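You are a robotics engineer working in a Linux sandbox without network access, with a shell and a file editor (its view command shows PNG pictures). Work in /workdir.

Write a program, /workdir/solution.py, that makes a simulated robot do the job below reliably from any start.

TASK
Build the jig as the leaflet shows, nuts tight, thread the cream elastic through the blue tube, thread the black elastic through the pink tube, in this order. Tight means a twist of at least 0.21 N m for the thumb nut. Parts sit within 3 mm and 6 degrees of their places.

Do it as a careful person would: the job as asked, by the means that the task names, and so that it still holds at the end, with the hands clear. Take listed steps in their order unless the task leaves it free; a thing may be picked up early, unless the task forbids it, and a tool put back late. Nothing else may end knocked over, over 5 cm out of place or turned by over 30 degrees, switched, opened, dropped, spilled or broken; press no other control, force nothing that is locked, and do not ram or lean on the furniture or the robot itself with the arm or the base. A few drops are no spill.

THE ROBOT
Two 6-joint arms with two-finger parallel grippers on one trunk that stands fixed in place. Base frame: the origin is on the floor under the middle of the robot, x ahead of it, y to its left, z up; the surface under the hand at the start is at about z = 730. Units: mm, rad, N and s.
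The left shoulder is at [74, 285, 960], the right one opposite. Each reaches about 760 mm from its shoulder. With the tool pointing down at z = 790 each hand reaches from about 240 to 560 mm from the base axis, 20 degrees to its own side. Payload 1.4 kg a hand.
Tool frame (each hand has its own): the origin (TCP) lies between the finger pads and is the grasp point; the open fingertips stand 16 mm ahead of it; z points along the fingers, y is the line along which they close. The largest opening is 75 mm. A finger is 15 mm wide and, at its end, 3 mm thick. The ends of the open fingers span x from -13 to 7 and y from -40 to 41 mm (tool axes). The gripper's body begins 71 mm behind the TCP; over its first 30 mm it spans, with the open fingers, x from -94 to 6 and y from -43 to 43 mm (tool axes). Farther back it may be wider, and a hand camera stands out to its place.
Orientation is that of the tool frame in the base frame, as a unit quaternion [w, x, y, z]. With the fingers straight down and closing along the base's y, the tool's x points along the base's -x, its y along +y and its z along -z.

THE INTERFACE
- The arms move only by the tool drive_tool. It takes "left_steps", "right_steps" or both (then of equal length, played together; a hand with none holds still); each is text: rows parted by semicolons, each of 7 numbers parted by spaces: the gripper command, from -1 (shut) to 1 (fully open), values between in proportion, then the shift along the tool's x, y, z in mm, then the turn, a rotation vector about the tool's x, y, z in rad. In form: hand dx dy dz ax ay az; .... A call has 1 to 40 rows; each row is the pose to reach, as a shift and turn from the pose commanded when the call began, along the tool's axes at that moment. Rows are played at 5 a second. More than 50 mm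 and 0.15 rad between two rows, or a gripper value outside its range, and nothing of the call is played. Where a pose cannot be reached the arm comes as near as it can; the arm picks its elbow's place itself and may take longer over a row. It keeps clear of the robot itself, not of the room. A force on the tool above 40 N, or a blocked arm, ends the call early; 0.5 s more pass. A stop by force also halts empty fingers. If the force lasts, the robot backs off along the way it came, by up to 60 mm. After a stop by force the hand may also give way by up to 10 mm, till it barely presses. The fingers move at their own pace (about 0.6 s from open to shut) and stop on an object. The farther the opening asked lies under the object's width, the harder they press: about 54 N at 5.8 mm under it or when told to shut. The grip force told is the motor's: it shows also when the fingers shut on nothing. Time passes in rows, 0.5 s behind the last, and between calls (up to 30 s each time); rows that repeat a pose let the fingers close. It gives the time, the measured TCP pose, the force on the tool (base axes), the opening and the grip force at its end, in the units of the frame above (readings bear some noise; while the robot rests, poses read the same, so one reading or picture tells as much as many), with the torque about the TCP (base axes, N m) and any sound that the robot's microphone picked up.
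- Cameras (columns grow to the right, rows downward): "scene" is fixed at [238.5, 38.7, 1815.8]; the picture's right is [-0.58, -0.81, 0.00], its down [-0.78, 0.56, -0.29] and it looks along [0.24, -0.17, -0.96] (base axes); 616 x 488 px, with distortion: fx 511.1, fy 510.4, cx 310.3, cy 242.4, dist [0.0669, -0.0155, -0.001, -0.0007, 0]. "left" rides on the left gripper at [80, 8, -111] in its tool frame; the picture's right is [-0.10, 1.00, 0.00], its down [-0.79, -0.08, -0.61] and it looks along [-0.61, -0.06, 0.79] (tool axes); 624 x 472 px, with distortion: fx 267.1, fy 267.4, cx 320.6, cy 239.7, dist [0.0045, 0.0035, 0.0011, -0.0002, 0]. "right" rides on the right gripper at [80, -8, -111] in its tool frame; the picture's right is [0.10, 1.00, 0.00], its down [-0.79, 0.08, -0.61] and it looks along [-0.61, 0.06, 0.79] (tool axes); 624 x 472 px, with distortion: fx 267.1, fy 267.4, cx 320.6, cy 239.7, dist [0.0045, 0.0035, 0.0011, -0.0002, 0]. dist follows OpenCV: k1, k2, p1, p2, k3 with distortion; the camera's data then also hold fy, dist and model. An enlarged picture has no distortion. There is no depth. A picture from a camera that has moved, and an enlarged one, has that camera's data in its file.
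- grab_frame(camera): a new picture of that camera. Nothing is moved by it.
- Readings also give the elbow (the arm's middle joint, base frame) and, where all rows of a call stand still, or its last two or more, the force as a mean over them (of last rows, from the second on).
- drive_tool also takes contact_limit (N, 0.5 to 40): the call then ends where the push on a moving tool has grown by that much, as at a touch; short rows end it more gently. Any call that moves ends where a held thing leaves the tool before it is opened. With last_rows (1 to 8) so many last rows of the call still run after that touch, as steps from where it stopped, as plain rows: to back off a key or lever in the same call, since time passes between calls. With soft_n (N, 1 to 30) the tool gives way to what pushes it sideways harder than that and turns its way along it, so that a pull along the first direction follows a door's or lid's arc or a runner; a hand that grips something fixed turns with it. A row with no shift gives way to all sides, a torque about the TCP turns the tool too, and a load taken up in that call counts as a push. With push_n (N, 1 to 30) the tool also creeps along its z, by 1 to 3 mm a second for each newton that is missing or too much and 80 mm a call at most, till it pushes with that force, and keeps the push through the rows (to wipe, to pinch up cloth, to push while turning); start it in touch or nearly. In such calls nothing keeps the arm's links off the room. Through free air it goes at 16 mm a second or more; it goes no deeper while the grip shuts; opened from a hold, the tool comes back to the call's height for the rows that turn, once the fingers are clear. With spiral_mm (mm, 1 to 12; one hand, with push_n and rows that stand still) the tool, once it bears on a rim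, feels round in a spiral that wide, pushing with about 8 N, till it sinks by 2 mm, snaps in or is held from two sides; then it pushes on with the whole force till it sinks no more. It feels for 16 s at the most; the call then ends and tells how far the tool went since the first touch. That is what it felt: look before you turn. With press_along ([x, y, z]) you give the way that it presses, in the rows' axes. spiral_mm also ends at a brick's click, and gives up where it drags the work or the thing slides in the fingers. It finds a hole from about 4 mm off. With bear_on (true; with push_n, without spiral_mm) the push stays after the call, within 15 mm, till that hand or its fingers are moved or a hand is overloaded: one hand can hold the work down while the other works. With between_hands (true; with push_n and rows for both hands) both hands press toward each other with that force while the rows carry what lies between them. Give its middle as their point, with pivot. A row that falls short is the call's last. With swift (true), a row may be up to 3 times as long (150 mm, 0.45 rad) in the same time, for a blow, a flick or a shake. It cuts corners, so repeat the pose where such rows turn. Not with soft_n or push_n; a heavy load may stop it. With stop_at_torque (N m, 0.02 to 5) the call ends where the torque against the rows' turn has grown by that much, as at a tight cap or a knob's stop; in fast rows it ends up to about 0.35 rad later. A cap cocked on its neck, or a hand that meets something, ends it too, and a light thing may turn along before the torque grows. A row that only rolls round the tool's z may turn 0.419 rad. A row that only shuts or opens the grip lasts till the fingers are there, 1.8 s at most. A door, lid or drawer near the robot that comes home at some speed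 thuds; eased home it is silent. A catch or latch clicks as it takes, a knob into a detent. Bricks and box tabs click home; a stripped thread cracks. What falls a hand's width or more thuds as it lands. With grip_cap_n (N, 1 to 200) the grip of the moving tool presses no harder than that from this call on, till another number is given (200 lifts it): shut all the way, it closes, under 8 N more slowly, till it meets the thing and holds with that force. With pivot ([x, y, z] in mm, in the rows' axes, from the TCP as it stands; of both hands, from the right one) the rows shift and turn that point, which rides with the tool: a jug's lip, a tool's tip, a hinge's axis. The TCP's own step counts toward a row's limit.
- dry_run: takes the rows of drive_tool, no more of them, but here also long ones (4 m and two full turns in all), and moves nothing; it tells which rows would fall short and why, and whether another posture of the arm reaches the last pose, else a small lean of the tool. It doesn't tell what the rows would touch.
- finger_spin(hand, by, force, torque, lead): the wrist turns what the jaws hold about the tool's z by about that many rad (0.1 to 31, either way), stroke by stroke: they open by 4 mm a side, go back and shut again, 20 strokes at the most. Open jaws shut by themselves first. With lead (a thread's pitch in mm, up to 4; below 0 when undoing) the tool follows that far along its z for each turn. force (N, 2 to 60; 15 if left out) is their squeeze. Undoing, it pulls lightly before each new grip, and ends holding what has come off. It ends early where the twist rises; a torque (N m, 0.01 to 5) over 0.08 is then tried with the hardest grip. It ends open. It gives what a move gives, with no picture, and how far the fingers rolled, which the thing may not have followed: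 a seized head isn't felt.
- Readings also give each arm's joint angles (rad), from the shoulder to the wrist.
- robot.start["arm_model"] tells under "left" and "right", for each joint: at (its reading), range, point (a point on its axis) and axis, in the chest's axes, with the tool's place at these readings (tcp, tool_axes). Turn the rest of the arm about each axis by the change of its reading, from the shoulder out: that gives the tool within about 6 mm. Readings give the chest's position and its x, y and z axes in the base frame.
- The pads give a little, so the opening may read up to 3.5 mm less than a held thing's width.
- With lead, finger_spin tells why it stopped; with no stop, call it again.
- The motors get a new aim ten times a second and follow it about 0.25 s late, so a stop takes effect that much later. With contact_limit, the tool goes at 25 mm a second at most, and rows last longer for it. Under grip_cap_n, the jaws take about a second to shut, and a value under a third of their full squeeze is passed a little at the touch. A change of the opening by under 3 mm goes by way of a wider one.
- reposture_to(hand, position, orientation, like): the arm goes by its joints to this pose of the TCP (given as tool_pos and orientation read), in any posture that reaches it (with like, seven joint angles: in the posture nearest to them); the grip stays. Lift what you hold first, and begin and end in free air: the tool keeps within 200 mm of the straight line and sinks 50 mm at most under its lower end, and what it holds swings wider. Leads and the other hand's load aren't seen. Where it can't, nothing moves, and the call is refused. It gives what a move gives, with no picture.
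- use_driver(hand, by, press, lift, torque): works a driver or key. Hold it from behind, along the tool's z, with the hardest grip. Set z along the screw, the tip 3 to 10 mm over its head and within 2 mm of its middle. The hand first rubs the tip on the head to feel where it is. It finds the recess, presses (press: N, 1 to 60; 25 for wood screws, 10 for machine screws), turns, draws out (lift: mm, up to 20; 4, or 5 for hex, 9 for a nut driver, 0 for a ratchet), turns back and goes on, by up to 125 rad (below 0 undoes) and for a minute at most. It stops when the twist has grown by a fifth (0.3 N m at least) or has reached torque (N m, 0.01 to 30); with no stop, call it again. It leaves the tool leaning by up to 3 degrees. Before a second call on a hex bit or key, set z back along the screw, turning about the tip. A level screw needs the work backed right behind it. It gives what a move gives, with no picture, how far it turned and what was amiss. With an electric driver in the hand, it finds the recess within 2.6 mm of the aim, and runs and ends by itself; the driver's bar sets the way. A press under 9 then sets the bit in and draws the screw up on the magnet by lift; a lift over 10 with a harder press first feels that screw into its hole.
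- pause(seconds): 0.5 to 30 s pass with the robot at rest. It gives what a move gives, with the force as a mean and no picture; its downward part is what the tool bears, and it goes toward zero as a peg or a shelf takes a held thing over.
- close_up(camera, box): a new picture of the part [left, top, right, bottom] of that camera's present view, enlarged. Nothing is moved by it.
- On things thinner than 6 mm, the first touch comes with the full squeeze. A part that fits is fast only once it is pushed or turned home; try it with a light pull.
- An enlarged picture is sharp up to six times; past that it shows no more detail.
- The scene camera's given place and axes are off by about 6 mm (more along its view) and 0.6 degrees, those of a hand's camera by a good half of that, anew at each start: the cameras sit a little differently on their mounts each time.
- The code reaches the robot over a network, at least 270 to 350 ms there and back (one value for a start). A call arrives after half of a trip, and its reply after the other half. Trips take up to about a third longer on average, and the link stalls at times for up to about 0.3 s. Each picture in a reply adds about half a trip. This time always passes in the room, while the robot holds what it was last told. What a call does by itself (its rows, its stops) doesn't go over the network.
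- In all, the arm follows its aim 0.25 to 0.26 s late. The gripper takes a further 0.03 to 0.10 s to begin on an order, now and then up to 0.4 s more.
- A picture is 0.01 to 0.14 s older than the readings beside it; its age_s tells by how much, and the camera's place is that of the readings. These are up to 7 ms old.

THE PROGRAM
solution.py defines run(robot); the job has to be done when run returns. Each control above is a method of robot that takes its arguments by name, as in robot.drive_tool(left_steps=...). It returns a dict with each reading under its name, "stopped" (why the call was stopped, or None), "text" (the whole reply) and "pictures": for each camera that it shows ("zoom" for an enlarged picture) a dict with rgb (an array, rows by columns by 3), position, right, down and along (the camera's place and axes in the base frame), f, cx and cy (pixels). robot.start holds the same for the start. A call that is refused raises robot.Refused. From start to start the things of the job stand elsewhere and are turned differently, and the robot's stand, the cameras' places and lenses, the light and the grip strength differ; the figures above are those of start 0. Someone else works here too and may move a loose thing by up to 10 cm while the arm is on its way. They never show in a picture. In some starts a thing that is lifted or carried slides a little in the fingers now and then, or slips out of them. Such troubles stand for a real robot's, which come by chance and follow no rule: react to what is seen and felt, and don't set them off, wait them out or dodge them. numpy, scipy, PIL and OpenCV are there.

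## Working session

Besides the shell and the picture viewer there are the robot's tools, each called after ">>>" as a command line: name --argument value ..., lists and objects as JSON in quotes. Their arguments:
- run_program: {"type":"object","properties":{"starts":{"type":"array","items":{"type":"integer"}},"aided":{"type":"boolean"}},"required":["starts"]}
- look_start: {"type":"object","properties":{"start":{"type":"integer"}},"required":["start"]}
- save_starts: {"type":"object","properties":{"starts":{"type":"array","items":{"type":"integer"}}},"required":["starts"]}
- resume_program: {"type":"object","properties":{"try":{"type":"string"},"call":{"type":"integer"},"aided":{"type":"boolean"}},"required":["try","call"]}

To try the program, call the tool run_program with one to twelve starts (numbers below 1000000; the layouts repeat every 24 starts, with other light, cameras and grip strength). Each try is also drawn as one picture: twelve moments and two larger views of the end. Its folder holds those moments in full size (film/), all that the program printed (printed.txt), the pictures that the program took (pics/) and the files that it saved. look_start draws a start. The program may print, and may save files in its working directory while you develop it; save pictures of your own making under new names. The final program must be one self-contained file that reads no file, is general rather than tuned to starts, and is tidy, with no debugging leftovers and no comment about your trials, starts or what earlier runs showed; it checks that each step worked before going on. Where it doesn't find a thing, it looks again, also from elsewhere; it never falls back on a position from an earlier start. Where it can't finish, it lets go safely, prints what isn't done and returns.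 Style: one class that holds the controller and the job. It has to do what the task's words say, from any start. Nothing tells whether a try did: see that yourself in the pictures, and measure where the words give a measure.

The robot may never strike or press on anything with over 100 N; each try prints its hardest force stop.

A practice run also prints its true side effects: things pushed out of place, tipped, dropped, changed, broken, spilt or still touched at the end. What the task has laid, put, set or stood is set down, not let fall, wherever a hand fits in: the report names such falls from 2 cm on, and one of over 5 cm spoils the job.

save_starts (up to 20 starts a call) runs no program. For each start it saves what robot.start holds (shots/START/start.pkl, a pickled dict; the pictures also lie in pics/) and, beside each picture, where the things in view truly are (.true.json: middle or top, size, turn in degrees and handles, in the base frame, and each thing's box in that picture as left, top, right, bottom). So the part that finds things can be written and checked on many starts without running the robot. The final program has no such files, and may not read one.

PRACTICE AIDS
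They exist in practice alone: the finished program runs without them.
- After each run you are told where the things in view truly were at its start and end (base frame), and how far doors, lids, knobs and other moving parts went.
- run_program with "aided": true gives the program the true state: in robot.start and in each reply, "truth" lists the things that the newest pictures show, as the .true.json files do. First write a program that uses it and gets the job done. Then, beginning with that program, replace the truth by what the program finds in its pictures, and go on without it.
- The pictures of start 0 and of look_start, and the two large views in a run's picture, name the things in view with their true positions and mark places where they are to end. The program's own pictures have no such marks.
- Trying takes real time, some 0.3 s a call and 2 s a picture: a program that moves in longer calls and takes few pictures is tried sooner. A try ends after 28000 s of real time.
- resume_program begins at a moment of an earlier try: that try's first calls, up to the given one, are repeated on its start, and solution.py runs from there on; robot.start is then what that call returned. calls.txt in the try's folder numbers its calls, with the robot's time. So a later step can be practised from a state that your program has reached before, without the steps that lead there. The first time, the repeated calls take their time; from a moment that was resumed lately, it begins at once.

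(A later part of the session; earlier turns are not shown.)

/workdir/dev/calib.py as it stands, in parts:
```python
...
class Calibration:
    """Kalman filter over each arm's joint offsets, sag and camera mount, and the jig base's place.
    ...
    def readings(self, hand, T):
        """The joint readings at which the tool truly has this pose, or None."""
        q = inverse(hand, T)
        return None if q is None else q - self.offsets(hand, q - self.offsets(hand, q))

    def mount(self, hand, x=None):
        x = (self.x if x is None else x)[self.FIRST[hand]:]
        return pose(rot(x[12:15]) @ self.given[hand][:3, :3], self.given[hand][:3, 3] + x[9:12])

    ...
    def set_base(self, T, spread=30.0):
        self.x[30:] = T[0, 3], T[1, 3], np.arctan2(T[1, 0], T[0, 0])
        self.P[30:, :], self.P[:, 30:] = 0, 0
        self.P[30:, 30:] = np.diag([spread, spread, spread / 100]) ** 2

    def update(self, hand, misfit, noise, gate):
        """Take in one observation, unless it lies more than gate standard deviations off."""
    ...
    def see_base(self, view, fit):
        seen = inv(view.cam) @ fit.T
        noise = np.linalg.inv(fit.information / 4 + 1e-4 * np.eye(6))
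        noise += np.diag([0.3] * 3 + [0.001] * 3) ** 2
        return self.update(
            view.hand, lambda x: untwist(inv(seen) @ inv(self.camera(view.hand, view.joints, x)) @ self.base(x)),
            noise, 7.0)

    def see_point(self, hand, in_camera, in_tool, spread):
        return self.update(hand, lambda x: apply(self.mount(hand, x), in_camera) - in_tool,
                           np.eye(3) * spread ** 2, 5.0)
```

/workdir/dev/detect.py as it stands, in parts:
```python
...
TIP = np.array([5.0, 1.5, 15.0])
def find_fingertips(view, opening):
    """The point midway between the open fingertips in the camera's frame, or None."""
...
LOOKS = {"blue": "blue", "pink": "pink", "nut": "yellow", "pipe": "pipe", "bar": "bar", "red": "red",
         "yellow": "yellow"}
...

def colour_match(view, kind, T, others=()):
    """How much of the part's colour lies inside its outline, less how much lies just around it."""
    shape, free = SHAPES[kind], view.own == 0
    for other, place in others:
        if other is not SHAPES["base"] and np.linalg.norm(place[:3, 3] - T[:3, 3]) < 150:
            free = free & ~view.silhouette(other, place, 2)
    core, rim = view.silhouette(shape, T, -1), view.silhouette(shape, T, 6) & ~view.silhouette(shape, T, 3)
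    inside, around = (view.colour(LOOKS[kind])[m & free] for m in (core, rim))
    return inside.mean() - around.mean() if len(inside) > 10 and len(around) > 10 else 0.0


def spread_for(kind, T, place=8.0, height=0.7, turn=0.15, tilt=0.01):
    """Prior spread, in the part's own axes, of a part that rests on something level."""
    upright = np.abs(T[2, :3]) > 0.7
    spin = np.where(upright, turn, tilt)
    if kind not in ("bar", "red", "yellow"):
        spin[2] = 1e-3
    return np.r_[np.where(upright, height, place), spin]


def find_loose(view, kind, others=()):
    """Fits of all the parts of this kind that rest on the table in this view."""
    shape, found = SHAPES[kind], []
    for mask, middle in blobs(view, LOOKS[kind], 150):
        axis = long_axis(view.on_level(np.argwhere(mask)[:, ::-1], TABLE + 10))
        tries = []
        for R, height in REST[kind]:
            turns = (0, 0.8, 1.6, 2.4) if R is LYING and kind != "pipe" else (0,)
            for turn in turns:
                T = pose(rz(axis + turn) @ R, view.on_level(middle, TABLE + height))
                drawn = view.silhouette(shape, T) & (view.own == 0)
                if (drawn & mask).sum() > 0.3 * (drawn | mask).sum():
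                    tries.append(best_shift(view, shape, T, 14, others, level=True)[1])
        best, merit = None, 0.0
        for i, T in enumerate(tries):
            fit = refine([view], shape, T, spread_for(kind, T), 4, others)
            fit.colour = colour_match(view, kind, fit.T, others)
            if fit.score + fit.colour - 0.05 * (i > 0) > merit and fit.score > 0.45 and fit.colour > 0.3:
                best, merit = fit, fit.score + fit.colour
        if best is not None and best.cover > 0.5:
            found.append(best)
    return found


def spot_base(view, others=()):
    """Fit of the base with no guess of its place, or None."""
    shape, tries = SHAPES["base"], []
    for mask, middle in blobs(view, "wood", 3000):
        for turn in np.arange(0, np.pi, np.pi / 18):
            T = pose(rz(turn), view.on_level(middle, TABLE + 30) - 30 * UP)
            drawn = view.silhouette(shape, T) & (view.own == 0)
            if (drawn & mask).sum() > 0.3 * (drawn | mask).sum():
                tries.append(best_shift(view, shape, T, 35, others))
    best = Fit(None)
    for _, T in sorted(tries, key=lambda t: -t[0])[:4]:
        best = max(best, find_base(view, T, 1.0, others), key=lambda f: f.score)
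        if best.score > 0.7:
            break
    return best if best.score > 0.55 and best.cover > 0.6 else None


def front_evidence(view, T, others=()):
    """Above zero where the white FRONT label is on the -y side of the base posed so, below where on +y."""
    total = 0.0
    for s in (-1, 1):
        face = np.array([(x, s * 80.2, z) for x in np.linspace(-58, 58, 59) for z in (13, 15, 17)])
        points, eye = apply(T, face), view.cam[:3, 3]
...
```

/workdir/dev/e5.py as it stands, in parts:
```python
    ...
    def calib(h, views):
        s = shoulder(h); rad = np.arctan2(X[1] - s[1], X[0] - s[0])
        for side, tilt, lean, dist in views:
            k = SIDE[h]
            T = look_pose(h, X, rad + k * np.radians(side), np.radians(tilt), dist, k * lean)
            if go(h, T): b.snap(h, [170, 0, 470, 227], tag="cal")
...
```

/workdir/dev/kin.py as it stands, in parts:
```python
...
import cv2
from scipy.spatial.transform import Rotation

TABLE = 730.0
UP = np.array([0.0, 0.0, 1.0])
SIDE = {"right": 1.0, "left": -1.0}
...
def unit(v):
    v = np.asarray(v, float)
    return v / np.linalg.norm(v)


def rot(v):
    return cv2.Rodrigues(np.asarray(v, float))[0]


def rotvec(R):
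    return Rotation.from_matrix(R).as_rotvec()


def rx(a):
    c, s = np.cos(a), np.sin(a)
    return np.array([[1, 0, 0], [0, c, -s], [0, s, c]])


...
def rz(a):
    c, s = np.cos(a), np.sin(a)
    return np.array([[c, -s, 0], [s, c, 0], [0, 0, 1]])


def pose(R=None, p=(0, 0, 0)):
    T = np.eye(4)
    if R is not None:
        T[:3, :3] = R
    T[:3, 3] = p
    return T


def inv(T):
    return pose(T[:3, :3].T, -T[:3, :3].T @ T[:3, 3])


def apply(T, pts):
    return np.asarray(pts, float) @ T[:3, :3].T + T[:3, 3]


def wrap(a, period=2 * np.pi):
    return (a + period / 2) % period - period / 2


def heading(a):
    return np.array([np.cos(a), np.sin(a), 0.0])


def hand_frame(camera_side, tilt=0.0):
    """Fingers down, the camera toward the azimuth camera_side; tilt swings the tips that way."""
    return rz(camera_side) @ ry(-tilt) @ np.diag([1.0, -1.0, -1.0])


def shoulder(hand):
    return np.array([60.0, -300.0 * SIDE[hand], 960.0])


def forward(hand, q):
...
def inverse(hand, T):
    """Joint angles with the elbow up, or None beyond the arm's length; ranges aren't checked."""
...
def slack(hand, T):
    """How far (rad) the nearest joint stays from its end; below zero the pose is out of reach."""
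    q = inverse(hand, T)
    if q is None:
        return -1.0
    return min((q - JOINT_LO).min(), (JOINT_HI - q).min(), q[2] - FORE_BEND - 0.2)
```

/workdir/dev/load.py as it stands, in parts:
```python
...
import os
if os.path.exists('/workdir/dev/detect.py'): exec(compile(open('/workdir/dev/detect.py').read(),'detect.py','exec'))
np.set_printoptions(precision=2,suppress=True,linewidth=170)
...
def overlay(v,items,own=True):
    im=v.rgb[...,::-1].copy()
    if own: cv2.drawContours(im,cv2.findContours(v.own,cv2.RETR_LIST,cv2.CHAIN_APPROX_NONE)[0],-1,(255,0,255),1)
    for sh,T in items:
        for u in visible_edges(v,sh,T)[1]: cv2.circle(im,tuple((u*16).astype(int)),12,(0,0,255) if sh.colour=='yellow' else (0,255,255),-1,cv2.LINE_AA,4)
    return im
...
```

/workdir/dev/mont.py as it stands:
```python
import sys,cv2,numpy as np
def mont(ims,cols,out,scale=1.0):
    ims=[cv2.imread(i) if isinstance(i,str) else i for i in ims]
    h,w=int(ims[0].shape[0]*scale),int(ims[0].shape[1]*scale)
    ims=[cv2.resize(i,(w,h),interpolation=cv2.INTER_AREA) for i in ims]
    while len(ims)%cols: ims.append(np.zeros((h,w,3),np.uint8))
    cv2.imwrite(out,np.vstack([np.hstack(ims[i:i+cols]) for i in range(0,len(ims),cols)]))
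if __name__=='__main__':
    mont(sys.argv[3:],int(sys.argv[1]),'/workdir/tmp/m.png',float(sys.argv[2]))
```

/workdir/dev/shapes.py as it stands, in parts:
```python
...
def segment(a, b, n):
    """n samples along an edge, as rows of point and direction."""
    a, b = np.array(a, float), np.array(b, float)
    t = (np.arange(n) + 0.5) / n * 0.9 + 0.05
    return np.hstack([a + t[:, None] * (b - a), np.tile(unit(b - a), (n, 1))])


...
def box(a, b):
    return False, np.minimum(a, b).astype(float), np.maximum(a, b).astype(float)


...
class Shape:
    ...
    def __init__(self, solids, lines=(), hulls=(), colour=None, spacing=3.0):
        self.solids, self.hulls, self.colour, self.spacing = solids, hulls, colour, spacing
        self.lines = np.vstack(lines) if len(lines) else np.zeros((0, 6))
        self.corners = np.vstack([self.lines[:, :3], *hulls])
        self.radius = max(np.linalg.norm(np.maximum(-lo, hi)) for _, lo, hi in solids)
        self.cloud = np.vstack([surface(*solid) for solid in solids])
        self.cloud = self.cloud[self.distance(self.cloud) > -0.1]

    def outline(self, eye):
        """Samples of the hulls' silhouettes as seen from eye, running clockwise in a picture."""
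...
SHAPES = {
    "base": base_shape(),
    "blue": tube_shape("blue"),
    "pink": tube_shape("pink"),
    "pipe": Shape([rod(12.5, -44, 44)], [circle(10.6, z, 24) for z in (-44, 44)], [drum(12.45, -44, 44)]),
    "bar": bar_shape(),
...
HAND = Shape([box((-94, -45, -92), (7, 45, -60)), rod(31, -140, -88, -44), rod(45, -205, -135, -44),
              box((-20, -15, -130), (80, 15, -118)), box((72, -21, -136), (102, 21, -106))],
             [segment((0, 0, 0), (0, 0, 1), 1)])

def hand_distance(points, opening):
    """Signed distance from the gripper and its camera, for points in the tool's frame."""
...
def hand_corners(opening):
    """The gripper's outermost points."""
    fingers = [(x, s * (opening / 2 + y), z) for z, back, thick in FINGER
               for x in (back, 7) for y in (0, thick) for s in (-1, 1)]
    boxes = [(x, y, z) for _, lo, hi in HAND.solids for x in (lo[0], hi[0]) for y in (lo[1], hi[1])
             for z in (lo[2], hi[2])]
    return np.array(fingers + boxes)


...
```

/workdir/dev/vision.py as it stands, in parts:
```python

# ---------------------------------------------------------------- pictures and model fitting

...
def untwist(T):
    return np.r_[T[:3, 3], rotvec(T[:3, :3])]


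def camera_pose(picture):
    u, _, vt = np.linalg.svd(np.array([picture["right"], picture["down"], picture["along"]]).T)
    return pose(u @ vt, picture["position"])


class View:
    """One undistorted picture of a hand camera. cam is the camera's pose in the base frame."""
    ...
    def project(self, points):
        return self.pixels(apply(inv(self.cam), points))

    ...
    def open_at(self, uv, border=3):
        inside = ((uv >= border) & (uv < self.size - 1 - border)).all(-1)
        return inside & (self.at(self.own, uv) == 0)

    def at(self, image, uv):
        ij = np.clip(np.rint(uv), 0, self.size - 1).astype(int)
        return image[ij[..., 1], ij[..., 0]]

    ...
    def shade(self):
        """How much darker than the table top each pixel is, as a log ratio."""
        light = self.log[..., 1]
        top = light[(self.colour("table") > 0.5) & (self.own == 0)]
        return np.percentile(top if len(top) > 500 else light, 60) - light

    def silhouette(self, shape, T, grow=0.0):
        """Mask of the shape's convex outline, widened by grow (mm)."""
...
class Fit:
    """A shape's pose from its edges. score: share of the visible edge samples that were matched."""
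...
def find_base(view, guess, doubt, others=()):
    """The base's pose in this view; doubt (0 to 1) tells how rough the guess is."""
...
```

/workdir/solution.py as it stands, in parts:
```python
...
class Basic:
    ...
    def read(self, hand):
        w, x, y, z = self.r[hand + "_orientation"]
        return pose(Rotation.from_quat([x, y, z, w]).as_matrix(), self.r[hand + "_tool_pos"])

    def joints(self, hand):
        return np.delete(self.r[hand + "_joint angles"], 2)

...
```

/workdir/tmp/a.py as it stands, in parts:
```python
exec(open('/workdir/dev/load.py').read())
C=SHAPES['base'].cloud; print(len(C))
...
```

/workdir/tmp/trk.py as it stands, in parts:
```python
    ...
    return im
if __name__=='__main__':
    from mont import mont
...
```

```bash
cd /workdir; python3 - <<'E'
s=open('dev/shapes.py').read()
s=s.replace('''              box((-20, -15, -130), (80, 15, -118)), box((72, -21, -136), (102, 21, -106))],
             [segment((0, 0, 0), (0, 0, 1), 1)])''','''              box((-20, -15, -130), (80, 15, -118)), box((73, -20, -135), (101, 20, -107))])''')
s=s.replace('''    boxes = [(x, y, z) for _, lo, hi in HAND.solids for x in (lo[0], hi[0]) for y in (lo[1], hi[1])
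             for z in (lo[2], hi[2])]
    return np.array(fingers + boxes)''','''    body = [(x, y, z) for x in (-94, 7) for y in (-45, 45) for z in (-60, -92)]
    wrist = [(x, y, z) for x in (-80, -8) for y in (-36, 36) for z in (-135, -205)]
    camera = [(87 + x, y, z - 121) for x, z in ((15, 2), (-2, 15), (2, -15), (-15, -2)) for y in (-20, 20)]
    return np.array(fingers + body + wrist + camera)''')
s=s.replace('''        self.cloud = self.cloud[self.distance(self.cloud) > -0.1]
''','''        self.cloud = self.cloud[self.distance(self.cloud) > -0.1]
        self.cloud = self.cloud[np.unique(np.rint(self.cloud / 3), axis=0, return_index=True)[1]]
''')
open('dev/shapes.py','w').write(s)
s=open('dev/detect.py').read()
i=s.index('def colour_match'); j=s.index('def spread_for')
s=s[:i]+'''def colour_match(view, kind, T, others=()):
    """How much more of the part's colour lies inside its outline than around it; the table's share there."""
    shape, free = SHAPES[kind], view.own == 0
    behind = np.zeros_like(free)
    for other, place in others:
        if other is SHAPES["base"]:
            behind |= view.silhouette(other, place, 2)
        elif np.linalg.norm(place[:3, 3] - T[:3, 3]) < 150:
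            free = free & ~view.silhouette(other, place, 2)
    core = free & view.silhouette(shape, T, -1)
    rim = free & view.silhouette(shape, T, 9) & ~view.silhouette(shape, T, 4)
    if core.sum() < 10 or rim.sum() < 10:
        return 0.0, 0.0
    colour = view.colour(LOOKS[kind])
    return colour[core].mean() - colour[rim].mean(), np.maximum(view.colour("table"), behind)[rim].mean()


'''+s[j:]
i=s.index('        best, merit = None, 0.0'); j=s.index('def spot_base')
s=s[:i]+'''        best = Fit(None)
        for i, T in enumerate(tries):
            fit = refine([view], shape, T, spread_for(kind, T), 4, others)
            colour, ground = colour_match(view, kind, fit.T, others)
            if fit.score > 0.35 and colour > 0.25 and ground > 0.6 and fit.cover > 0.45:
                fit.score = (fit.score + colour) / 2 - (0.1 if kind in ("nut", "bar") else 0.02) * (i > 0)
                best = max(best, fit, key=lambda f: f.score)
        if best.score > 0.45:
            found.append(best)
    return found


'''+s[j:]
open('dev/detect.py','w').write(s)
E
cat > dev/arm.py <<'E'


# ---------------------------------------------------------------- the controller and the job

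BAND = np.array([[-6, -24, -13, -11, -8, -10], [5, 13, 13, 11, 8, 10]]) / 1e3
JUMP = np.array([2.5, 4.0, 3.5, 2.5, 2.5, 2.5]) / 1e3
OTHER = {"right": "left", "left": "right"}
GRID = np.stack(np.meshgrid(np.arange(120, 860, 5.0), np.arange(-800, 400, 5.0), [TABLE], indexing="ij"), -1)[:, :, 0]


class Trouble(Exception):
    """A step didn't work out."""


class Part:
    """A loose part: its kind, its pose as last seen, and its place in the jig once it sits there."""

    def __init__(self, kind, T):
        self.kind, self.shape, self.T, self.seat = kind, SHAPES[kind], T, None


def moved(T, shift):
    return pose(T[:3, :3], T[:3, 3] + shift)


def between(A, B, t):
    return pose(A[:3, :3] @ rot(t * rotvec(A[:3, :3].T @ B[:3, :3])), A[:3, 3] + t * (B[:3, 3] - A[:3, 3]))


def gap(A, B):
    """Distance and angle between two poses."""
    cos = (np.trace(A[:3, :3].T @ B[:3, :3]) - 1) / 2
    return np.linalg.norm(A[:3, 3] - B[:3, 3]), np.arccos(np.clip(cos, -1, 1))


def straight(A, B, step=20.0):
    """Poses on the way from A (left out) to B."""
    far, turn = gap(A, B)
    n = int(max(far / step, turn / 0.12)) + 1
    return [between(A, B, (i + 1) / n) for i in range(n)]


def azimuth(v):
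    return np.arctan2(v[1], v[0])


def bearing(hand, point):
    """Azimuth and level distance of a point from the hand's shoulder."""
    v = (point - shoulder(hand))[:2]
    return azimuth(v), np.linalg.norm(v)


def post(hand, outward, reach, height, tilt=0.0):
    """A pose in the arm's own plane, the camera toward the robot; outward is away from the other arm."""
    a = -SIDE[hand] * outward
    return pose(hand_frame(a + np.pi, tilt), shoulder(hand) * [1, 1, 0] + reach * heading(a) + height * UP)


def look_pose(hand, target, side, tilt, distance, lean=0.0):
    """A pose from which the camera sees the target well clear of the fingers."""
    R = hand_frame(side, tilt) @ rx(lean)
    return pose(R, target - R @ ([80, -8 * SIDE[hand], -111] + distance * unit([-0.225, 0.02 * SIDE[hand], 1.087])))


class Job:
    def __init__(self, robot):
        self.robot, self.reply = robot, robot.start
        self.lens = {h: {k: robot.start["pictures"][h][k] for k in ("f", "cx", "cy")} for h in SIDE}
        self.cal = Calibration({h: inv(self.reading(h)) @ camera_pose(robot.start["pictures"][h]) for h in SIDE})
        self.aim = {h: self.joints(h) for h in SIDE}
        self.lag = {h: np.zeros(6) for h in SIDE}
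        self.opening = {h: 75.0 for h in SIDE}
        self.tint = {h: None for h in SIDE}
        self.held = {h: None for h in SIDE}
        self.in_hand = {h: None for h in SIDE}
        self.parts, self.base_known = [], False
        self.room = np.full(GRID.shape[:2], 1e3)
        self.fixtures = np.zeros((0, 3))

    # ------------------------------------------------------------ readings

    def reading(self, hand):
        w, x, y, z = self.reply[hand + "_orientation"]
        return pose(Rotation.from_quat([x, y, z, w]).as_matrix(), self.reply[hand + "_tool_pos"])

    def joints(self, hand):
        q = inverse(hand, self.reading(hand))
        return np.delete(self.reply[hand + "_joint angles"], 2) if q is None else q

    def tool(self, hand):
        return self.cal.tool(hand, self.joints(hand))

    def width(self, hand):
        return self.reply[hand + "_width"]

    # ------------------------------------------------------------ moving

    def play(self, hand, aims, hold=2, step=46.0, **options):
        """Send the motors through these joint aims. False where the rows were cut short."""
        poses, last = [], self.aim[hand]
        for aim in aims:
            far, turn = gap(forward(hand, last), forward(hand, aim))
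            n = int(max(far / step, turn / 0.135)) + 1
            poses += [last + (aim - last) * (i + 1) / n for i in range(n)]
            last = aim
        poses += [last] * hold
        for first in range(0, len(poses), 40):
            back, chunk = inv(forward(hand, self.aim[hand])), poses[first:first + 40]
            rows = [[self.opening[hand] / 37.5 - 1, *untwist(back @ forward(hand, q))] for q in chunk]
            text = ";".join(" ".join("%.4f" % v for v in row) for row in rows)
            self.reply = self.robot.drive_tool(**{hand + "_steps": text}, **options)
            self.aim[hand] = chunk[-1]
            if self.reply["stopped"] or "out of reach" in self.reply["text"]:
                self.resync(hand)
                return False
        return True

    def resync(self, hand):
        self.aim[hand], self.lag[hand] = self.joints(hand), np.zeros(6)

    def follow(self, hand, poses, touching=False, **options):
        """Pass through true tool poses, each joint's aim leading by what its friction holds back."""
        q, lag, aims = self.joints(hand), self.lag[hand], []
        for T in poses:
            goal = self.cal.readings(hand, T)
            if goal is None:
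                raise Trouble("a pose is out of reach")
            lag, q = np.clip(lag + 20 * (goal - q), *BAND), goal
            aims.append(goal + lag)
        self.lag[hand] = lag
        done = self.play(hand, aims, **options)
        if done and not touching:
            self.aim[hand] = self.aim[hand] + 0.5 * np.clip(self.joints(hand) - q, -0.02, 0.02)
        return done

    def line(self, hand, T, step=30.0, **options):
        return self.follow(hand, straight(self.tool(hand), T, step), **options)

    def settle(self, hand, T, within=1.0, point=(0, 0, 10), weights=(1, 1, 1), tries=4):
        """Trim the pose. Joints stick and jump, so only those are moved that gain more than they scatter."""
        scale = np.r_[weights, [60.0] * 3]

        def miss(q):
            now = self.cal.tool(hand, q)
            return scale * np.r_[apply(T, point) - apply(now, point), rotvec(T[:3, :3] @ now[:3, :3].T)]

        for _ in range(tries):
            q, lag = self.joints(hand), self.lag[hand]
            error = miss(q)
            J = np.column_stack([(error - miss(q + 1e-4 * e)) / 1e-4 for e in np.eye(6)])
            least, choice = max(error @ error - within ** 2, 0), None
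            for bits in range(1, 64):
                used = np.array([bits >> i & 1 for i in range(6)], bool)
                change = np.zeros(6)
                change[used] = np.linalg.lstsq(J[:, used], error, rcond=None)[0]
                scatter = JUMP * used * np.where(change * lag > 0, 1.0, 1.3)
                left = np.sum((error - J @ change) ** 2) + np.sum((J * scatter) ** 2) * 0.6
                if left < least:
                    least, choice = left, change
            if choice is None:
                break
            self.lag[hand] = np.where(choice == 0, lag, np.where(choice > 0, BAND[1], BAND[0]))
            self.play(hand, [self.aim[hand] + choice + 0.85 * (self.lag[hand] - lag)], hold=2)
        return np.linalg.norm(miss(self.joints(hand))[:3])

    def fingers(self, hand, opening, **options):
        self.opening[hand] = float(np.clip(opening, 0, 75))
        self.play(hand, [], hold=2, **options)
        return self.width(hand)

    # ------------------------------------------------------------ finding a way

    def things(self, *skip):
        """Shape and pose of all that is known to lie about."""
        found = [(p.shape, p.T) for p in self.parts if p not in skip and p not in self.held.values()]
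        return found + ([(SHAPES["base"], self.cal.base())] if self.base_known and "base" not in skip else [])

    def obstacles(self, hand, *skip):
        other = self.tool(OTHER[hand])
        points = [apply(T, shape.cloud) for shape, T in self.things(*skip)]
        return np.vstack(points + [self.fixtures, apply(other, HAND.cloud[::6]), apply(other, hand_corners(75))])

    def clearance(self, hand, T, points, opening=None, load=True):
        """Least distance of the hand at T, and of what it holds, from the points, the table and the trunk."""
        opening = self.width(hand) if opening is None else opening
        corners = apply(T, hand_corners(opening))
        room = min(corners[:, 2].min() - TABLE, np.maximum(corners[:, 0] - 115, corners[:, 2] - 1000).min(), 40.0)
        local = apply(inv(T), points[np.abs(points - T[:3, 3]).max(1) < 260])
        near = local[(np.abs(local - [0, 0, -90]) < [145, 105, 150]).all(1)]
        if len(near):
            room = min(room, hand_distance(near, opening).min())
        if load and self.held[hand]:
            shape, grip = self.held[hand].shape, self.in_hand[hand]
            near = apply(inv(grip), local[np.abs(local - grip[:3, 3]).max(1) < shape.radius + 40])
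            room = min(room, apply(T @ grip, shape.corners)[:, 2].min() - TABLE, shape.distance(near).min(initial=40))
        return room

    def slack(self, hand, T):
        q = self.cal.readings(hand, T)
        return -1.0 if q is None else min(slack(hand, T), slack(hand, forward(hand, q)))

    def raised(self, hand, T, level):
        """T lifted till the hand and its load are above that level, and drawn in as far as reach demands."""
        low = apply(T, hand_corners(self.width(hand)))[:, 2].min()
        if self.held[hand]:
            low = min(low, apply(T @ self.in_hand[hand], self.held[hand].shape.corners)[:, 2].min())
        inward = -heading(bearing(hand, T[:3, 3])[0])
        for pull in (0, 20, 45, 80, 120, -30, -60):
            up = moved(T, max(level - low, 0) * UP + pull * inward)
            if self.slack(hand, up) > 0.03:
                return up
        return T

    def sweep(self, hand, A, B):
        """Poses from A to B with all joints turning evenly."""
        a, b = inverse(hand, A), inverse(hand, B)
        if a is None or b is None:
            return straight(A, B)
        fine = [forward(hand, a + (b - a) * t) for t in np.linspace(0, 1, 9)]
        far, turn = np.max([gap(x, y) for x, y in zip(fine, fine[1:])], 0) * 8
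        n = int(max(far / 38, turn / 0.12)) + 1
        return [forward(hand, a + (b - a) * (i + 1) / n) for i in range(n)]

    def route(self, hand, goal):
        """The lowest way to the goal that keeps clear of everything known."""
        start, points = self.tool(hand), self.obstacles(hand)
        ends = [(T, self.clearance(hand, T, points)) for T in (start, goal)]
        best, best_room = None, -np.inf
        for level in (0, 765, 800, 850, 885, 920, None):
            stops = [self.raised(hand, T, 885 if level is None else level) for T in (start, goal)]
            if level is None:
                stops.insert(1, post(hand, -SIDE[hand] * bearing(hand, start[:3, 3] / 2 + goal[:3, 3] / 2)[0], 320, 980))
            path = straight(start, stops[0], 30)
            for A, B in zip(stops, stops[1:]):
                path += self.sweep(hand, A, B)
            path += straight(stops[-1], goal, 30)
            room = np.inf
            for A, B in zip([start] + path, path):
                for T in (between(A, B, 0.5), B):
                    wanted = min([18] + [spare - 1 + 0.12 * gap(T, end)[0] for end, spare in ends])
                    room = min(room, self.clearance(hand, T, points) - wanted, 1e3 * self.slack(hand, T) + 40)
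                if room <= best_room:
                    break
            if room > best_room:
                best, best_room = path, room
            if room >= 0:
                break
        if best_room < -12:
            raise Trouble("no clear way for the " + hand + " arm")
        return [B for A, B in zip([start] + best, best) if max(gap(A, B)) > 1e-3] or [goal]

    def travel(self, hand, goal, **options):
        for _ in range(2):
            if self.follow(hand, self.route(hand, goal), **options):
                return
            self.check_hold(hand)
            self.line(hand, self.raised(hand, self.tool(hand), 860))
        raise Trouble("the " + hand + " arm was stopped on its way")

    def park(self, hand):
        self.travel(hand, post(hand, 0.45, 260, 990), hold=0)

    # ------------------------------------------------------------ looking

    def look(self, hand, points=None, margin=20.0):
        """A picture of the hand's camera, enlarged on the points with that much (mm) around them."""
        lens, size = self.lens[hand], np.array([624.0, 472.0])
        lo, hi = np.zeros(2), size
        if points is not None:
            near = apply(inv(self.cal.camera(hand, self.joints(hand))), np.reshape(points, (-1, 3)))
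            depth = np.maximum(near[:, 2:], 40)
            uv, pad = lens["f"] * near[:, :2] / depth + [lens["cx"], lens["cy"]], lens["f"] * margin / depth
            lo, hi = np.clip((uv - pad).min(0), 0, size), np.clip((uv + pad).max(0), 0, size)
            half = size * np.clip(((hi - lo) / size).max(), 1 / 6, 1) / 2
            middle = np.clip((lo + hi) / 2, half, size - half)
            lo, hi = middle - half, middle + half
        picture = self.robot.close_up(camera=hand, box=[int(round(v)) for v in (*lo, *hi)])["pictures"]["zoom"]
        q = inverse(hand, camera_pose(picture) @ inv(self.cal.given[hand]))
        q = self.joints(hand) if q is None else q
        view = View(picture, hand, q, self.width(hand), self.cal.mount(hand), self.cal.camera(hand, q), self.tint[hand])
        if self.tint[hand] is None:
            self.tint[hand] = view.table
        return view

    def repose(self, view):
        view.cam, view.mount = self.cal.camera(view.hand, view.joints), self.cal.mount(view.hand)

    def viewpoint(self, hand, target, distance, toward=None, steep=0.95):
        """Go where the camera sees the target from about that elevation, and from the azimuth toward."""
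        q, points, choices = self.joints(hand), self.obstacles(hand), []
        for side in bearing(hand, target)[0] + np.pi + np.linspace(-1.8, 1.8, 13):
            for tilt in np.radians([-55, -40, -25, -10, 5, 20, 35]):
                for lean in (0, -0.4, 0.4):
                    T = look_pose(hand, target, side, tilt, distance, lean)
                    goal = inverse(hand, T)
                    if goal is not None:
                        eye = unit(apply(T, [80, 0, -111]) - target)
                        cost = 0.25 * np.abs(goal - q).max() + 2 * abs(np.arcsin(eye[2]) - steep) + 0.3 * abs(lean)
                        if toward is not None:
                            cost += 1.5 * abs(wrap(azimuth(eye) - toward)) * np.cos(steep)
                        choices.append((cost, T))
        for _, T in sorted(choices, key=lambda c: c[0]):
            if self.slack(hand, T) > 0.06 and self.clearance(hand, T, points) > 20:
                return self.travel(hand, T)
        raise Trouble("no place to look from")

    def base_in(self, view, doubt=0.0):
        """Take in a sight of the base. Gives its pose as this view has it, or None."""
        fit = find_base(view, self.cal.base(), doubt, self.things("base") + self.loads())
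        if fit.score < 0.5 or fit.count < 40:
            return None
        seen = inv(view.cam) @ fit.T
        if self.cal.see_base(view, fit) > 5:
            self.cal.set_base(fit.T, 10.0)
            self.cal.see_base(view, fit)
        self.repose(view)
        for part in self.parts:
            if part.seat is not None:
                part.T = self.cal.base() @ part.seat
        return view.cam @ seen

    def loads(self):
        return [(self.held[h].shape, self.tool(h) @ self.in_hand[h]) for h in SIDE if self.held[h]]

    def check_hold(self, hand):
        """Raise where the fingers have lost their part."""
        part = self.held[hand]
        if part and self.width(hand) < 0.5 * GRIPPED[part.kind]:
            part.T = self.tool(hand) @ self.in_hand[hand]
            part.T[2, 3] = TABLE + 20
            self.held[hand] = None
            raise Trouble("the " + NAMES[part.kind] + " slipped out of the fingers")
E
cat > dev/calib_job.py <<'E'

    # ------------------------------------------------------------ getting to know the table

    def scan(self, hand):
        """Pictures of the whole of the table that this arm works on."""
        self.opening[hand], views = 0.0, []
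        for stop in SCAN[hand]:
            self.travel(hand, post(hand, *stop))
            views.append(self.look(hand))
        return views

    def calibrate(self, hand):
        """See the base from many sides. Gives the evidence that its label is where the front is taken to be."""
        self.opening[hand], front, seen = 0.0, 0.0, 0
        for side, tilt, lean, distance in CALIBRATION[hand]:
            target = self.cal.base()[:3, 3] + 35 * UP
            side = bearing(hand, target)[0] + SIDE[hand] * np.radians(side)
            for T in (look_pose(hand, target, side, np.radians(tilt + less), distance + more, SIDE[hand] * lean * k)
                      for less, more, k in ((0, 0, 1), (0, 40, 1.3), (-10, 40, 1.3), (0, 70, 1.7))):
                if self.slack(hand, T) > 0.04 and self.clearance(hand, T, self.obstacles(hand)) > 25:
                    self.travel(hand, T)
                    view = self.look(hand, apply(self.cal.base(), SHAPES["base"].corners), 35 if seen < 3 else 15)
                    base = self.base_in(view, 1.0 if seen < 3 else 0.4)
                    if base is not None:
                        front, seen = front + front_evidence(view, base, self.things("base")), seen + 1
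                    break
        if seen < 3:
            raise Trouble("the base wasn't seen often enough")
        return front

    def find_tips(self, hand):
        """Measure where the fingertips lie in the camera's picture, with bare table behind them."""
        self.opening[hand], found, choices = 75.0, 0, []
        tips = np.array([(x, y, 15.0) for x in (-8, 20) for y in (-52, -38, -24, 24, 38, 52)])
        for outward in np.arange(-0.9, 0.9, 0.12):
            for reach, height, tilt in ((300, 900, 0), (380, 900, 0), (300, 900, 0.3), (380, 900, 0.3), (300, 960, 0.2)):
                T = post(hand, outward, reach, height, tilt)
                eye, ahead = apply(T, [80, 0, -111]), apply(T, tips)
                behind = [eye + (ahead - eye) * (z - eye[2]) / (ahead[:, 2:] - eye[2]) for z in (TABLE, TABLE + 45)]
                room = min(self.room_at(np.vstack(behind)).min(), self.spare(np.vstack(behind)).min(), 25)
                choices.append((0.02 * gap(T, self.tool(hand))[0] - room, T))
        for _, T in sorted(choices, key=lambda c: c[0])[:5]:
            if self.slack(hand, T) > 0.04 and self.clearance(hand, T, self.obstacles(hand), 75) > 20:
                self.travel(hand, T, hold=4)
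                view = self.look(hand, apply(self.tool(hand), tips), 8)
                point = find_fingertips(view, self.width(hand))
                if point is not None and self.cal.see_point(hand, point, TIP * [1, 0, 1], 0.5) < 5:
                    return

    def take_stock(self, views):
        """List the loose parts that the views show, and map where the table is bare."""
        for view in views:
            self.repose(view)
        self.parts = [p for p in self.parts if p.seat is not None or p in self.held.values()]
        fixed = self.things()
        for kind, count in KIT.items():
            wanted, groups = count - sum(p.kind == kind for p in self.parts), []
            fits = [fit for view in views for fit in find_loose(view, kind, fixed)] if wanted else []
            for fit in sorted(fits, key=lambda f: -f.score * f.cover):
                near = [g for g in groups if gap(g[0].T, fit.T)[0] < 28]
                if near:
                    near[0].append(fit)
                elif all(shape.distance(apply(inv(T), fit.T[:3, 3:].T))[0] > 3 for shape, T in self.things()):
                    groups.append([fit])
            groups.sort(key=lambda g: -g[0].score - 0.1 * min(len(g), 2))
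            self.parts += [Part(kind, g[0].T) for g in groups[:wanted]]
        self.map_table(views)

    def map_table(self, views):
        bare, hidden, other = (np.zeros(GRID.shape[:2], bool) for _ in range(3))
        for view in views:
            known = np.zeros(view.own.shape, bool)
            for shape, T in self.things():
                known |= view.silhouette(shape, T, 10)
            uv = view.project(GRID)
            inside = view.open_at(uv) & (apply(inv(view.cam), GRID)[..., 2] > 50)
            green = view.at((view.colour("table") > 0.3) & (view.shade() < 0.7), uv)
            bare |= inside & green
            hidden |= inside & view.at(known, uv)
            other |= inside & ~green & ~view.at(known, uv)
        free = cv2.medianBlur((bare | hidden & ~other).astype(np.uint8), 3)
        self.room = 5 * cv2.distanceTransform(free, cv2.DIST_L2, 5)
        shut = cv2.erode((other & ~bare).astype(np.uint8), np.ones((13, 5), np.uint8), anchor=(2, 0)) > 0
        shut &= GRID[..., 0] > 620
        foot = np.array([GRID[column.argmax(), j] for j, column in enumerate(shut.T) if column.any()]).reshape(-1, 3)
        self.fixtures = np.vstack([foot + [0.25 * z + 10, 0, z] for z in range(0, 270, 12)])

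    def room_at(self, points):
        """How far the points lie, on the table, from its edge and from all that is no known part."""
        ij = np.rint((np.asarray(points)[..., :2] - GRID[0, 0, :2]) / 5).astype(int)
        ij = np.clip(ij, 0, np.array(self.room.shape) - 1)
        return self.room[ij[..., 0], ij[..., 1]]

    def spare(self, points, *skip):
        """How far the points lie, seen from above, from the known things."""
        cloud = np.vstack([apply(T, shape.cloud[::5]) for shape, T in self.things(*skip)] + [np.zeros((1, 3))])
        return cKDTree(cloud[:, :2]).query(np.asarray(points)[..., :2])[0]

    def locate_base(self, views):
        """Find the base afresh, keeping its front where that is known."""
        for view in views:
            self.repose(view)
            fit = spot_base(view)
            if fit is not None:
                T = fit.T
                if self.base_known and T[:3, 0] @ self.cal.base()[:3, 0] < 0:
                    T = T @ pose(rz(np.pi))
                self.cal.set_base(T)
                self.base_known = True
                self.cal.see_base(view, Fit(T, information=fit.information) if T is fit.T else find_base(view, T, 0.0))
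                return
        raise Trouble("the base wasn't found")

    def survey(self):
        self.park("left")
        views = self.scan("right")
        self.locate_base(sorted(views, key=lambda v: -v.colour("wood")[:236, 150:474].sum()))
        self.take_stock(views[:0])
        front = self.calibrate("right")
        if front < 0:
            self.cal.x[32] += np.pi
        self.take_stock(views)
        self.find_tips("right")
E
cat > dev/consts.py <<'E'


KIT = {"blue": 1, "pink": 1, "pipe": 2, "bar": 2, "nut": 2}
NAMES = {"blue": "blue tube", "pink": "pink tube", "pipe": "guide pipe", "bar": "clamp bar", "nut": "thumb nut",
         "red": "cream elastic's bodkin", "yellow": "black elastic's bodkin"}
GRIPPED = {"blue": 44, "pink": 44, "pipe": 25, "bar": 12, "nut": 16, "red": 4, "yellow": 4}
SCAN = {"right": [(0.5, 250, 990, 0.14), (0.45, 400, 1000, -0.42), (-0.25, 400, 1000, -0.42), (-0.45, 260, 990, 0.1)],
        "left": [(0.0, 280, 990, 0.0), (-0.3, 400, 990, -0.35), (-0.65, 300, 990, 0.0)]}
CALIBRATION = {"right": [(180, -45, 0, 320), (100, -10, -0.45, 300), (100, 25, -0.35, 300), (180, -22, 0, 300),
                         (260, -10, 0.45, 300), (260, 25, 0.35, 300)],
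               "left": [(180, -40, 0, 330), (130, -25, -0.5, 320), (230, -25, 0.5, 320), (180, -15, 0, 300)]}
E
sed -i 's/^from scipy.spatial.transform import Rotation/from scipy.spatial import cKDTree\nfrom scipy.spatial.transform import Rotation/' dev/kin.py
sed -i 's/        self.take_stock(views\[:0\])\n//' dev/calib_job.py; python3 - <<'E'
s=open('/workdir/dev/calib_job.py').read()
s=s.replace("        self.take_stock(views[:0])\n","        self.take_stock(views)\n",1)
open('/workdir/dev/calib_job.py','w').write(s)
E
cat > dev/trace.py <<'E'


# ================================================================ DEV ONLY
import pickle, sys, time, os, traceback, functools
np.set_printoptions(precision=1, suppress=True, linewidth=200)
DEV = dict(depth=0, calls=0, views=[], clock=0.0, job=None)


def brief(v):
    if isinstance(v, np.ndarray) and v.shape == (4, 4):
        return "[%.1f %.1f %.1f|z %.2f %.2f %.2f]" % (*v[:3, 3], *v[:3, 2])
    if isinstance(v, Part): return v.kind + "@%.0f,%.0f" % tuple(v.T[:2, 3])
    if isinstance(v, View): return "v%d" % v.n
    if isinstance(v, Fit): return "fit(%.2f n%d c%.2f %s)" % (v.score, v.count, v.cover, brief(v.T))
    if isinstance(v, (float, np.floating)): return "%.2f" % v
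    if isinstance(v, np.ndarray): return str(v) if v.size <= 6 else "arr"
    if isinstance(v, (list, tuple)): return "(" + ",".join(brief(x) for x in v) + ")" if len(v) <= 4 else "list%d" % len(v)
    if callable(v): return "fn"
    return str(v)[:60]


def say(*a):
    print("%6.1f #%d" % (DEV["clock"], DEV["calls"]), " " * DEV["depth"], *[x if isinstance(x, str) else brief(x) for x in a])


class Spy:
    def __init__(self, robot):
        self.r, self.start, self.Refused = robot, robot.start, robot.Refused

    def __getattr__(self, name):
        def call(**kw):
            r = getattr(self.r, name)(**kw)
            DEV["calls"] += 1
            DEV["clock"] = r.get("clock", DEV["clock"])
            if r.get("truth"): DEV["truth"] = r["truth"]
            odd = [l for l in r["text"].split("\n") if not l.startswith(("left_", "right_", "chest", "clock", "taken", "truth")) and "joints allow" not in l]
            if odd and name not in ("close_up", "dry_run"): say("  TEXT", name, " | ".join(odd)[:420])
            return r
        return call


QUIET = "reading joints tool width play things obstacles clearance slack raised sweep route repose loads room_at spare check_hold follow resync".split()


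def traced(name, fn):
    @functools.wraps(fn)
    def inner(self, *a, **k):
        leaf = name in ("look", "line", "settle", "fingers", "base_in", "travel")
        t0 = time.process_time()
        if not leaf: say(name, *a)
        DEV["depth"] += 1
        try:
            r = fn(self, *a, **k)
        except Trouble as e:
            DEV["depth"] -= 1
            say("!!", name, str(e)); raise
        DEV["depth"] -= 1
        if name == "look":
            r.n = len(DEV["views"]); r.fits = []; DEV["views"].append(r); r.call = DEV["calls"]; r.truth = DEV.get("truth"); r.width = self.width(a[0]); r.things = [(k, T.copy()) for sh, T in self.things() for k in SHAPES if SHAPES[k] is sh]
            say("look", a[0], r, "zoom %.1f" % (r.f / 267), "cpu %.1f" % (time.process_time() - t0))
        elif name in ("line", "travel", "settle"):
            now = self.tool(a[0])
            say(name, a[0], a[1], "off", now[:3, 3] - a[1][:3, 3], "%.1fdeg" % np.degrees(gap(now, a[1])[1]), "F", np.array(self.reply[a[0] + "_contact_force"]), "w", self.width(a[0]), "->", r, *(["cpu %.1f" % (time.process_time() - t0)] if name == "travel" else []))
        elif name == "base_in":
            say(name, *a, "->", None if r is None else untwist(inv(self.cal.base()) @ r) * [1, 1, 1, 57, 57, 57], a[0].fits[-1][2] if a[0].fits else None, "cpu %.1f" % (time.process_time() - t0))
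        elif leaf or r is not None:
            say(name, *(a if leaf else ()), "->", r)
        if name in CHECKPOINTS: checkpoint(self, name)
        return r
    return inner


CHECKPOINTS = ("survey", "set_base_right", "lay_tube", "slide_pipe", "fit_bar", "screw_nut", "thread")
_refine = refine


def refine(views, shape, T, *a, **k):
    f = _refine(views, shape, T, *a, **k)
    for v in views:
        if hasattr(v, "fits"): v.fits.append(([n for n in SHAPES if SHAPES[n] is shape][0], inv(v.cam) @ f.T, f))
    return f


def checkpoint(job, name):
    state = {k: v for k, v in job.__dict__.items() if k not in ("robot", "reply")}
    for p in job.parts: p.shape = None
    parts = list(job.parts)
    state["parts"] = [dict(p.__dict__) for p in parts]
    for p in job.parts: p.shape = SHAPES[p.kind]
    state["cal"] = job.cal.__dict__; state["held"] = {h: None for h in SIDE}
    state["reply"] = {k: v for k, v in job.reply.items() if k != "pictures"}
    pickle.dump(state, open("state_%d.pkl" % (DEV["calls"] + DEV.get("first", 0)), "wb"))
    say("CHECKPOINT", name, DEV["calls"] + DEV.get("first", 0)); dump()


def restore(robot, path):
    job = Job.__new__(Job); state = pickle.load(open(path, "rb")); job.__dict__.update(state)
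    job.robot = robot; job.cal = Calibration.__new__(Calibration); job.cal.__dict__.update(state["cal"])
    job.parts = []
    for d in state["parts"]:
        p = Part(d["kind"], d["T"]); p.__dict__.update(d); p.shape = SHAPES[p.kind]; job.parts.append(p)
    DEV["first"] = int(path.split("_")[-1][:-4])
    return job


def dump():
    os.makedirs("views", exist_ok=True)
    for v in DEV["views"]:
        if not getattr(v, "dumped", False) and (v is not DEV["views"][-1] or DEV.get("end")):
            pickle.dump(dict(png=cv2.imencode(".png", v.rgb)[1], f=v.f, centre=v.centre, hand=v.hand, joints=v.joints, cam=v.cam, mount=v.mount, table=v.table, width=v.width, truth=v.truth, things=v.things,
                             fits=[(k, T, f.score) for k, T, f in v.fits]), open("views/%d.pkl" % v.n, "wb"))
            v.dumped = True
    DEV["views"] = [v if i >= len(DEV["views"]) - 8 or not getattr(v, "dumped", False) else Gone for i, v in enumerate(DEV["views"])]


class Gone: dumped = True


for _n, _f in list(Job.__dict__.items()):
    if callable(_f) and not _n.startswith("_") and _n not in QUIET:
        setattr(Job, _n, traced(_n, _f))


def run(robot):
    sys.stdout = open("log.txt", "w", buffering=1)
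    spy = Spy(robot)
    try:
        if RESUME and "pictures" in robot.start and robot.start.get("clock", 1) > 0 or RESUME and "clock" not in robot.start:
            job = restore(spy, "/workdir/runs/" + RESUME)
        else:
            job = Job(spy)
        DEV["job"] = job
        script(job)
    except Exception:
        print(traceback.format_exc())
    DEV["end"] = True; dump()
    if DEV["job"]:
        j = DEV["job"]; say("END cpu %.0f" % time.process_time(), *j.parts[:4]); say(*j.parts[4:]); say("base", j.cal.base(), np.degrees(j.cal.x[32]), "x", np.degrees(j.cal.x[:6]), j.cal.x[9:12])
E
cat > dev/script.py <<'E'

RESUME = None


def script(job):
    job.survey()
    v = DEV["views"][-1]
    p = find_fingertips(v, job.width("right"))
    say("tips", None if p is None else apply(job.cal.given["right"], p), None if p is None else apply(v.mount, p))
    job.cal.x[32] += 0
    cv2.imwrite("room.png", np.clip(job.room * 4, 0, 255).astype(np.uint8)[::-1, ::-1])
    say("fix", job.fixtures[:, 0].min() if len(job.fixtures) else None)
E
cat > build.sh <<'E'
#!/bin/sh
cd /workdir/dev
PARTS="kin.py shapes.py vision.py detect.py calib.py consts.py arm.py calib_job.py"
for f in pick.py build.py thread.py main.py; do [ -f $f ] && PARTS="$PARTS $f"; done
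if [ "$1" = final ]; then cat $PARTS > ../solution.py; else cat $PARTS trace.py script.py > ../solution.py; fi
python3 -c "import ast;ast.parse(open('/workdir/solution.py').read())" && (python3 -m pyflakes ../solution.py 2>/dev/null | grep -v redefin | head; true)
E
chmod +x build.sh; ./build.sh; python3 -c "
import time;t=time.time();exec(open('/workdir/solution.py').read());print(time.time()-t,len(SHAPES['base'].cloud),len(HAND.cloud))
for h in SIDE:
  for s in SCAN[h]: print(h,s,slack(h,post(h,*s)))"
```

```text
1.5541760921478271 6168 5469
right (0.5, 250, 990, 0.14) 0.050190457954172096
right (0.45, 400, 1000, -0.42) 0.5327224925670426
right (-0.25, 400, 1000, -0.42) 0.5327224925670426
right (-0.45, 260, 990, 0.1) 0.07807990626317163
left (0.0, 280, 990, 0.0) 0.1588620612159224
left (-0.3, 400, 990, -0.35) 0.46788438150004397
left (-0.65, 300, 990, 0.0) 0.13934644560699017
```

```bash
cd /workdir; python3 - <<'E'
s=open('/workdir/dev/calib_job.py').read()
s=s.replace("                self.cal.see_base(view, Fit(T, information=fit.information) if T is fit.T else find_base(view, T, 0.0))\n","                self.base_in(view)\n")
open('/workdir/dev/calib_job.py','w').write(s)
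E
./build.sh
cat > dev/show.py <<'E'
"""show.py run n1 n2 ... [-s scale] [-c cols] [-r raw]: overlay the last fit of each kind on the saved views -> tmp/m.png"""
import sys
exec(open('/workdir/dev/load.py').read())
if __name__=='__main__':
    a=sys.argv[1:]; opt={'-s':0.8,'-c':3,'-r':0}
    for k in opt:
        if k in a: i=a.index(k); opt[k]=float(a[i+1]); del a[i:i+2]
    ims=[]; d=None
    for x in a:
        if not x.lstrip('-').isdigit(): d=rundir(x); continue
        n=int(x)
        if n<0: n+=len(glob.glob(d+'/views/*.pkl'))
        v=loadview(d,n); last={}
        for k,T,s in v.fits: last[k]=(T,s)
        im=v.rgb[...,::-1].copy() if opt['-r'] else overlay(v,[(SHAPES[k],v.cam@T) for k,(T,s) in last.items()])
        cv2.putText(im,'%s v%d '%(d.split('/')[-1],n)+' '.join('%s %.2f'%(k,s) for k,(T,s) in last.items()),(4,462),0,0.55,(255,255,255),2); ims.append(im)
    mont(ims,min(int(opt['-c']),len(ims)),'/workdir/tmp/m.png',opt['-s'])
E
cat >> dev/load.py <<'E'
def rundir(x):
    if x.startswith('s'): return sorted(glob.glob('/workdir/runs/*_start%s'%x[1:])+glob.glob('/workdir/runs/*_start%s_*'%x[1:]))[-1]
    return sorted(glob.glob('/workdir/runs/'+x[1:]+'*'))[-1]
def loadview(d,n):
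    s=pickle.load(open('%s/views/%d.pkl'%(d,n),'rb'))
    v=View(dict(rgb=cv2.imdecode(s['png'],1),f=s['f'],cx=s['centre'][0],cy=s['centre'][1]),s['hand'],s['joints'],s['width'],s['mount'],s['cam'],s['table'])
    v.fits,v.truth,v.width,v.things=s['fits'],s['truth'],s['width'],[(SHAPES[k],T) for k,T in s['things']]
    return v
E
```

```text
(no output)
```

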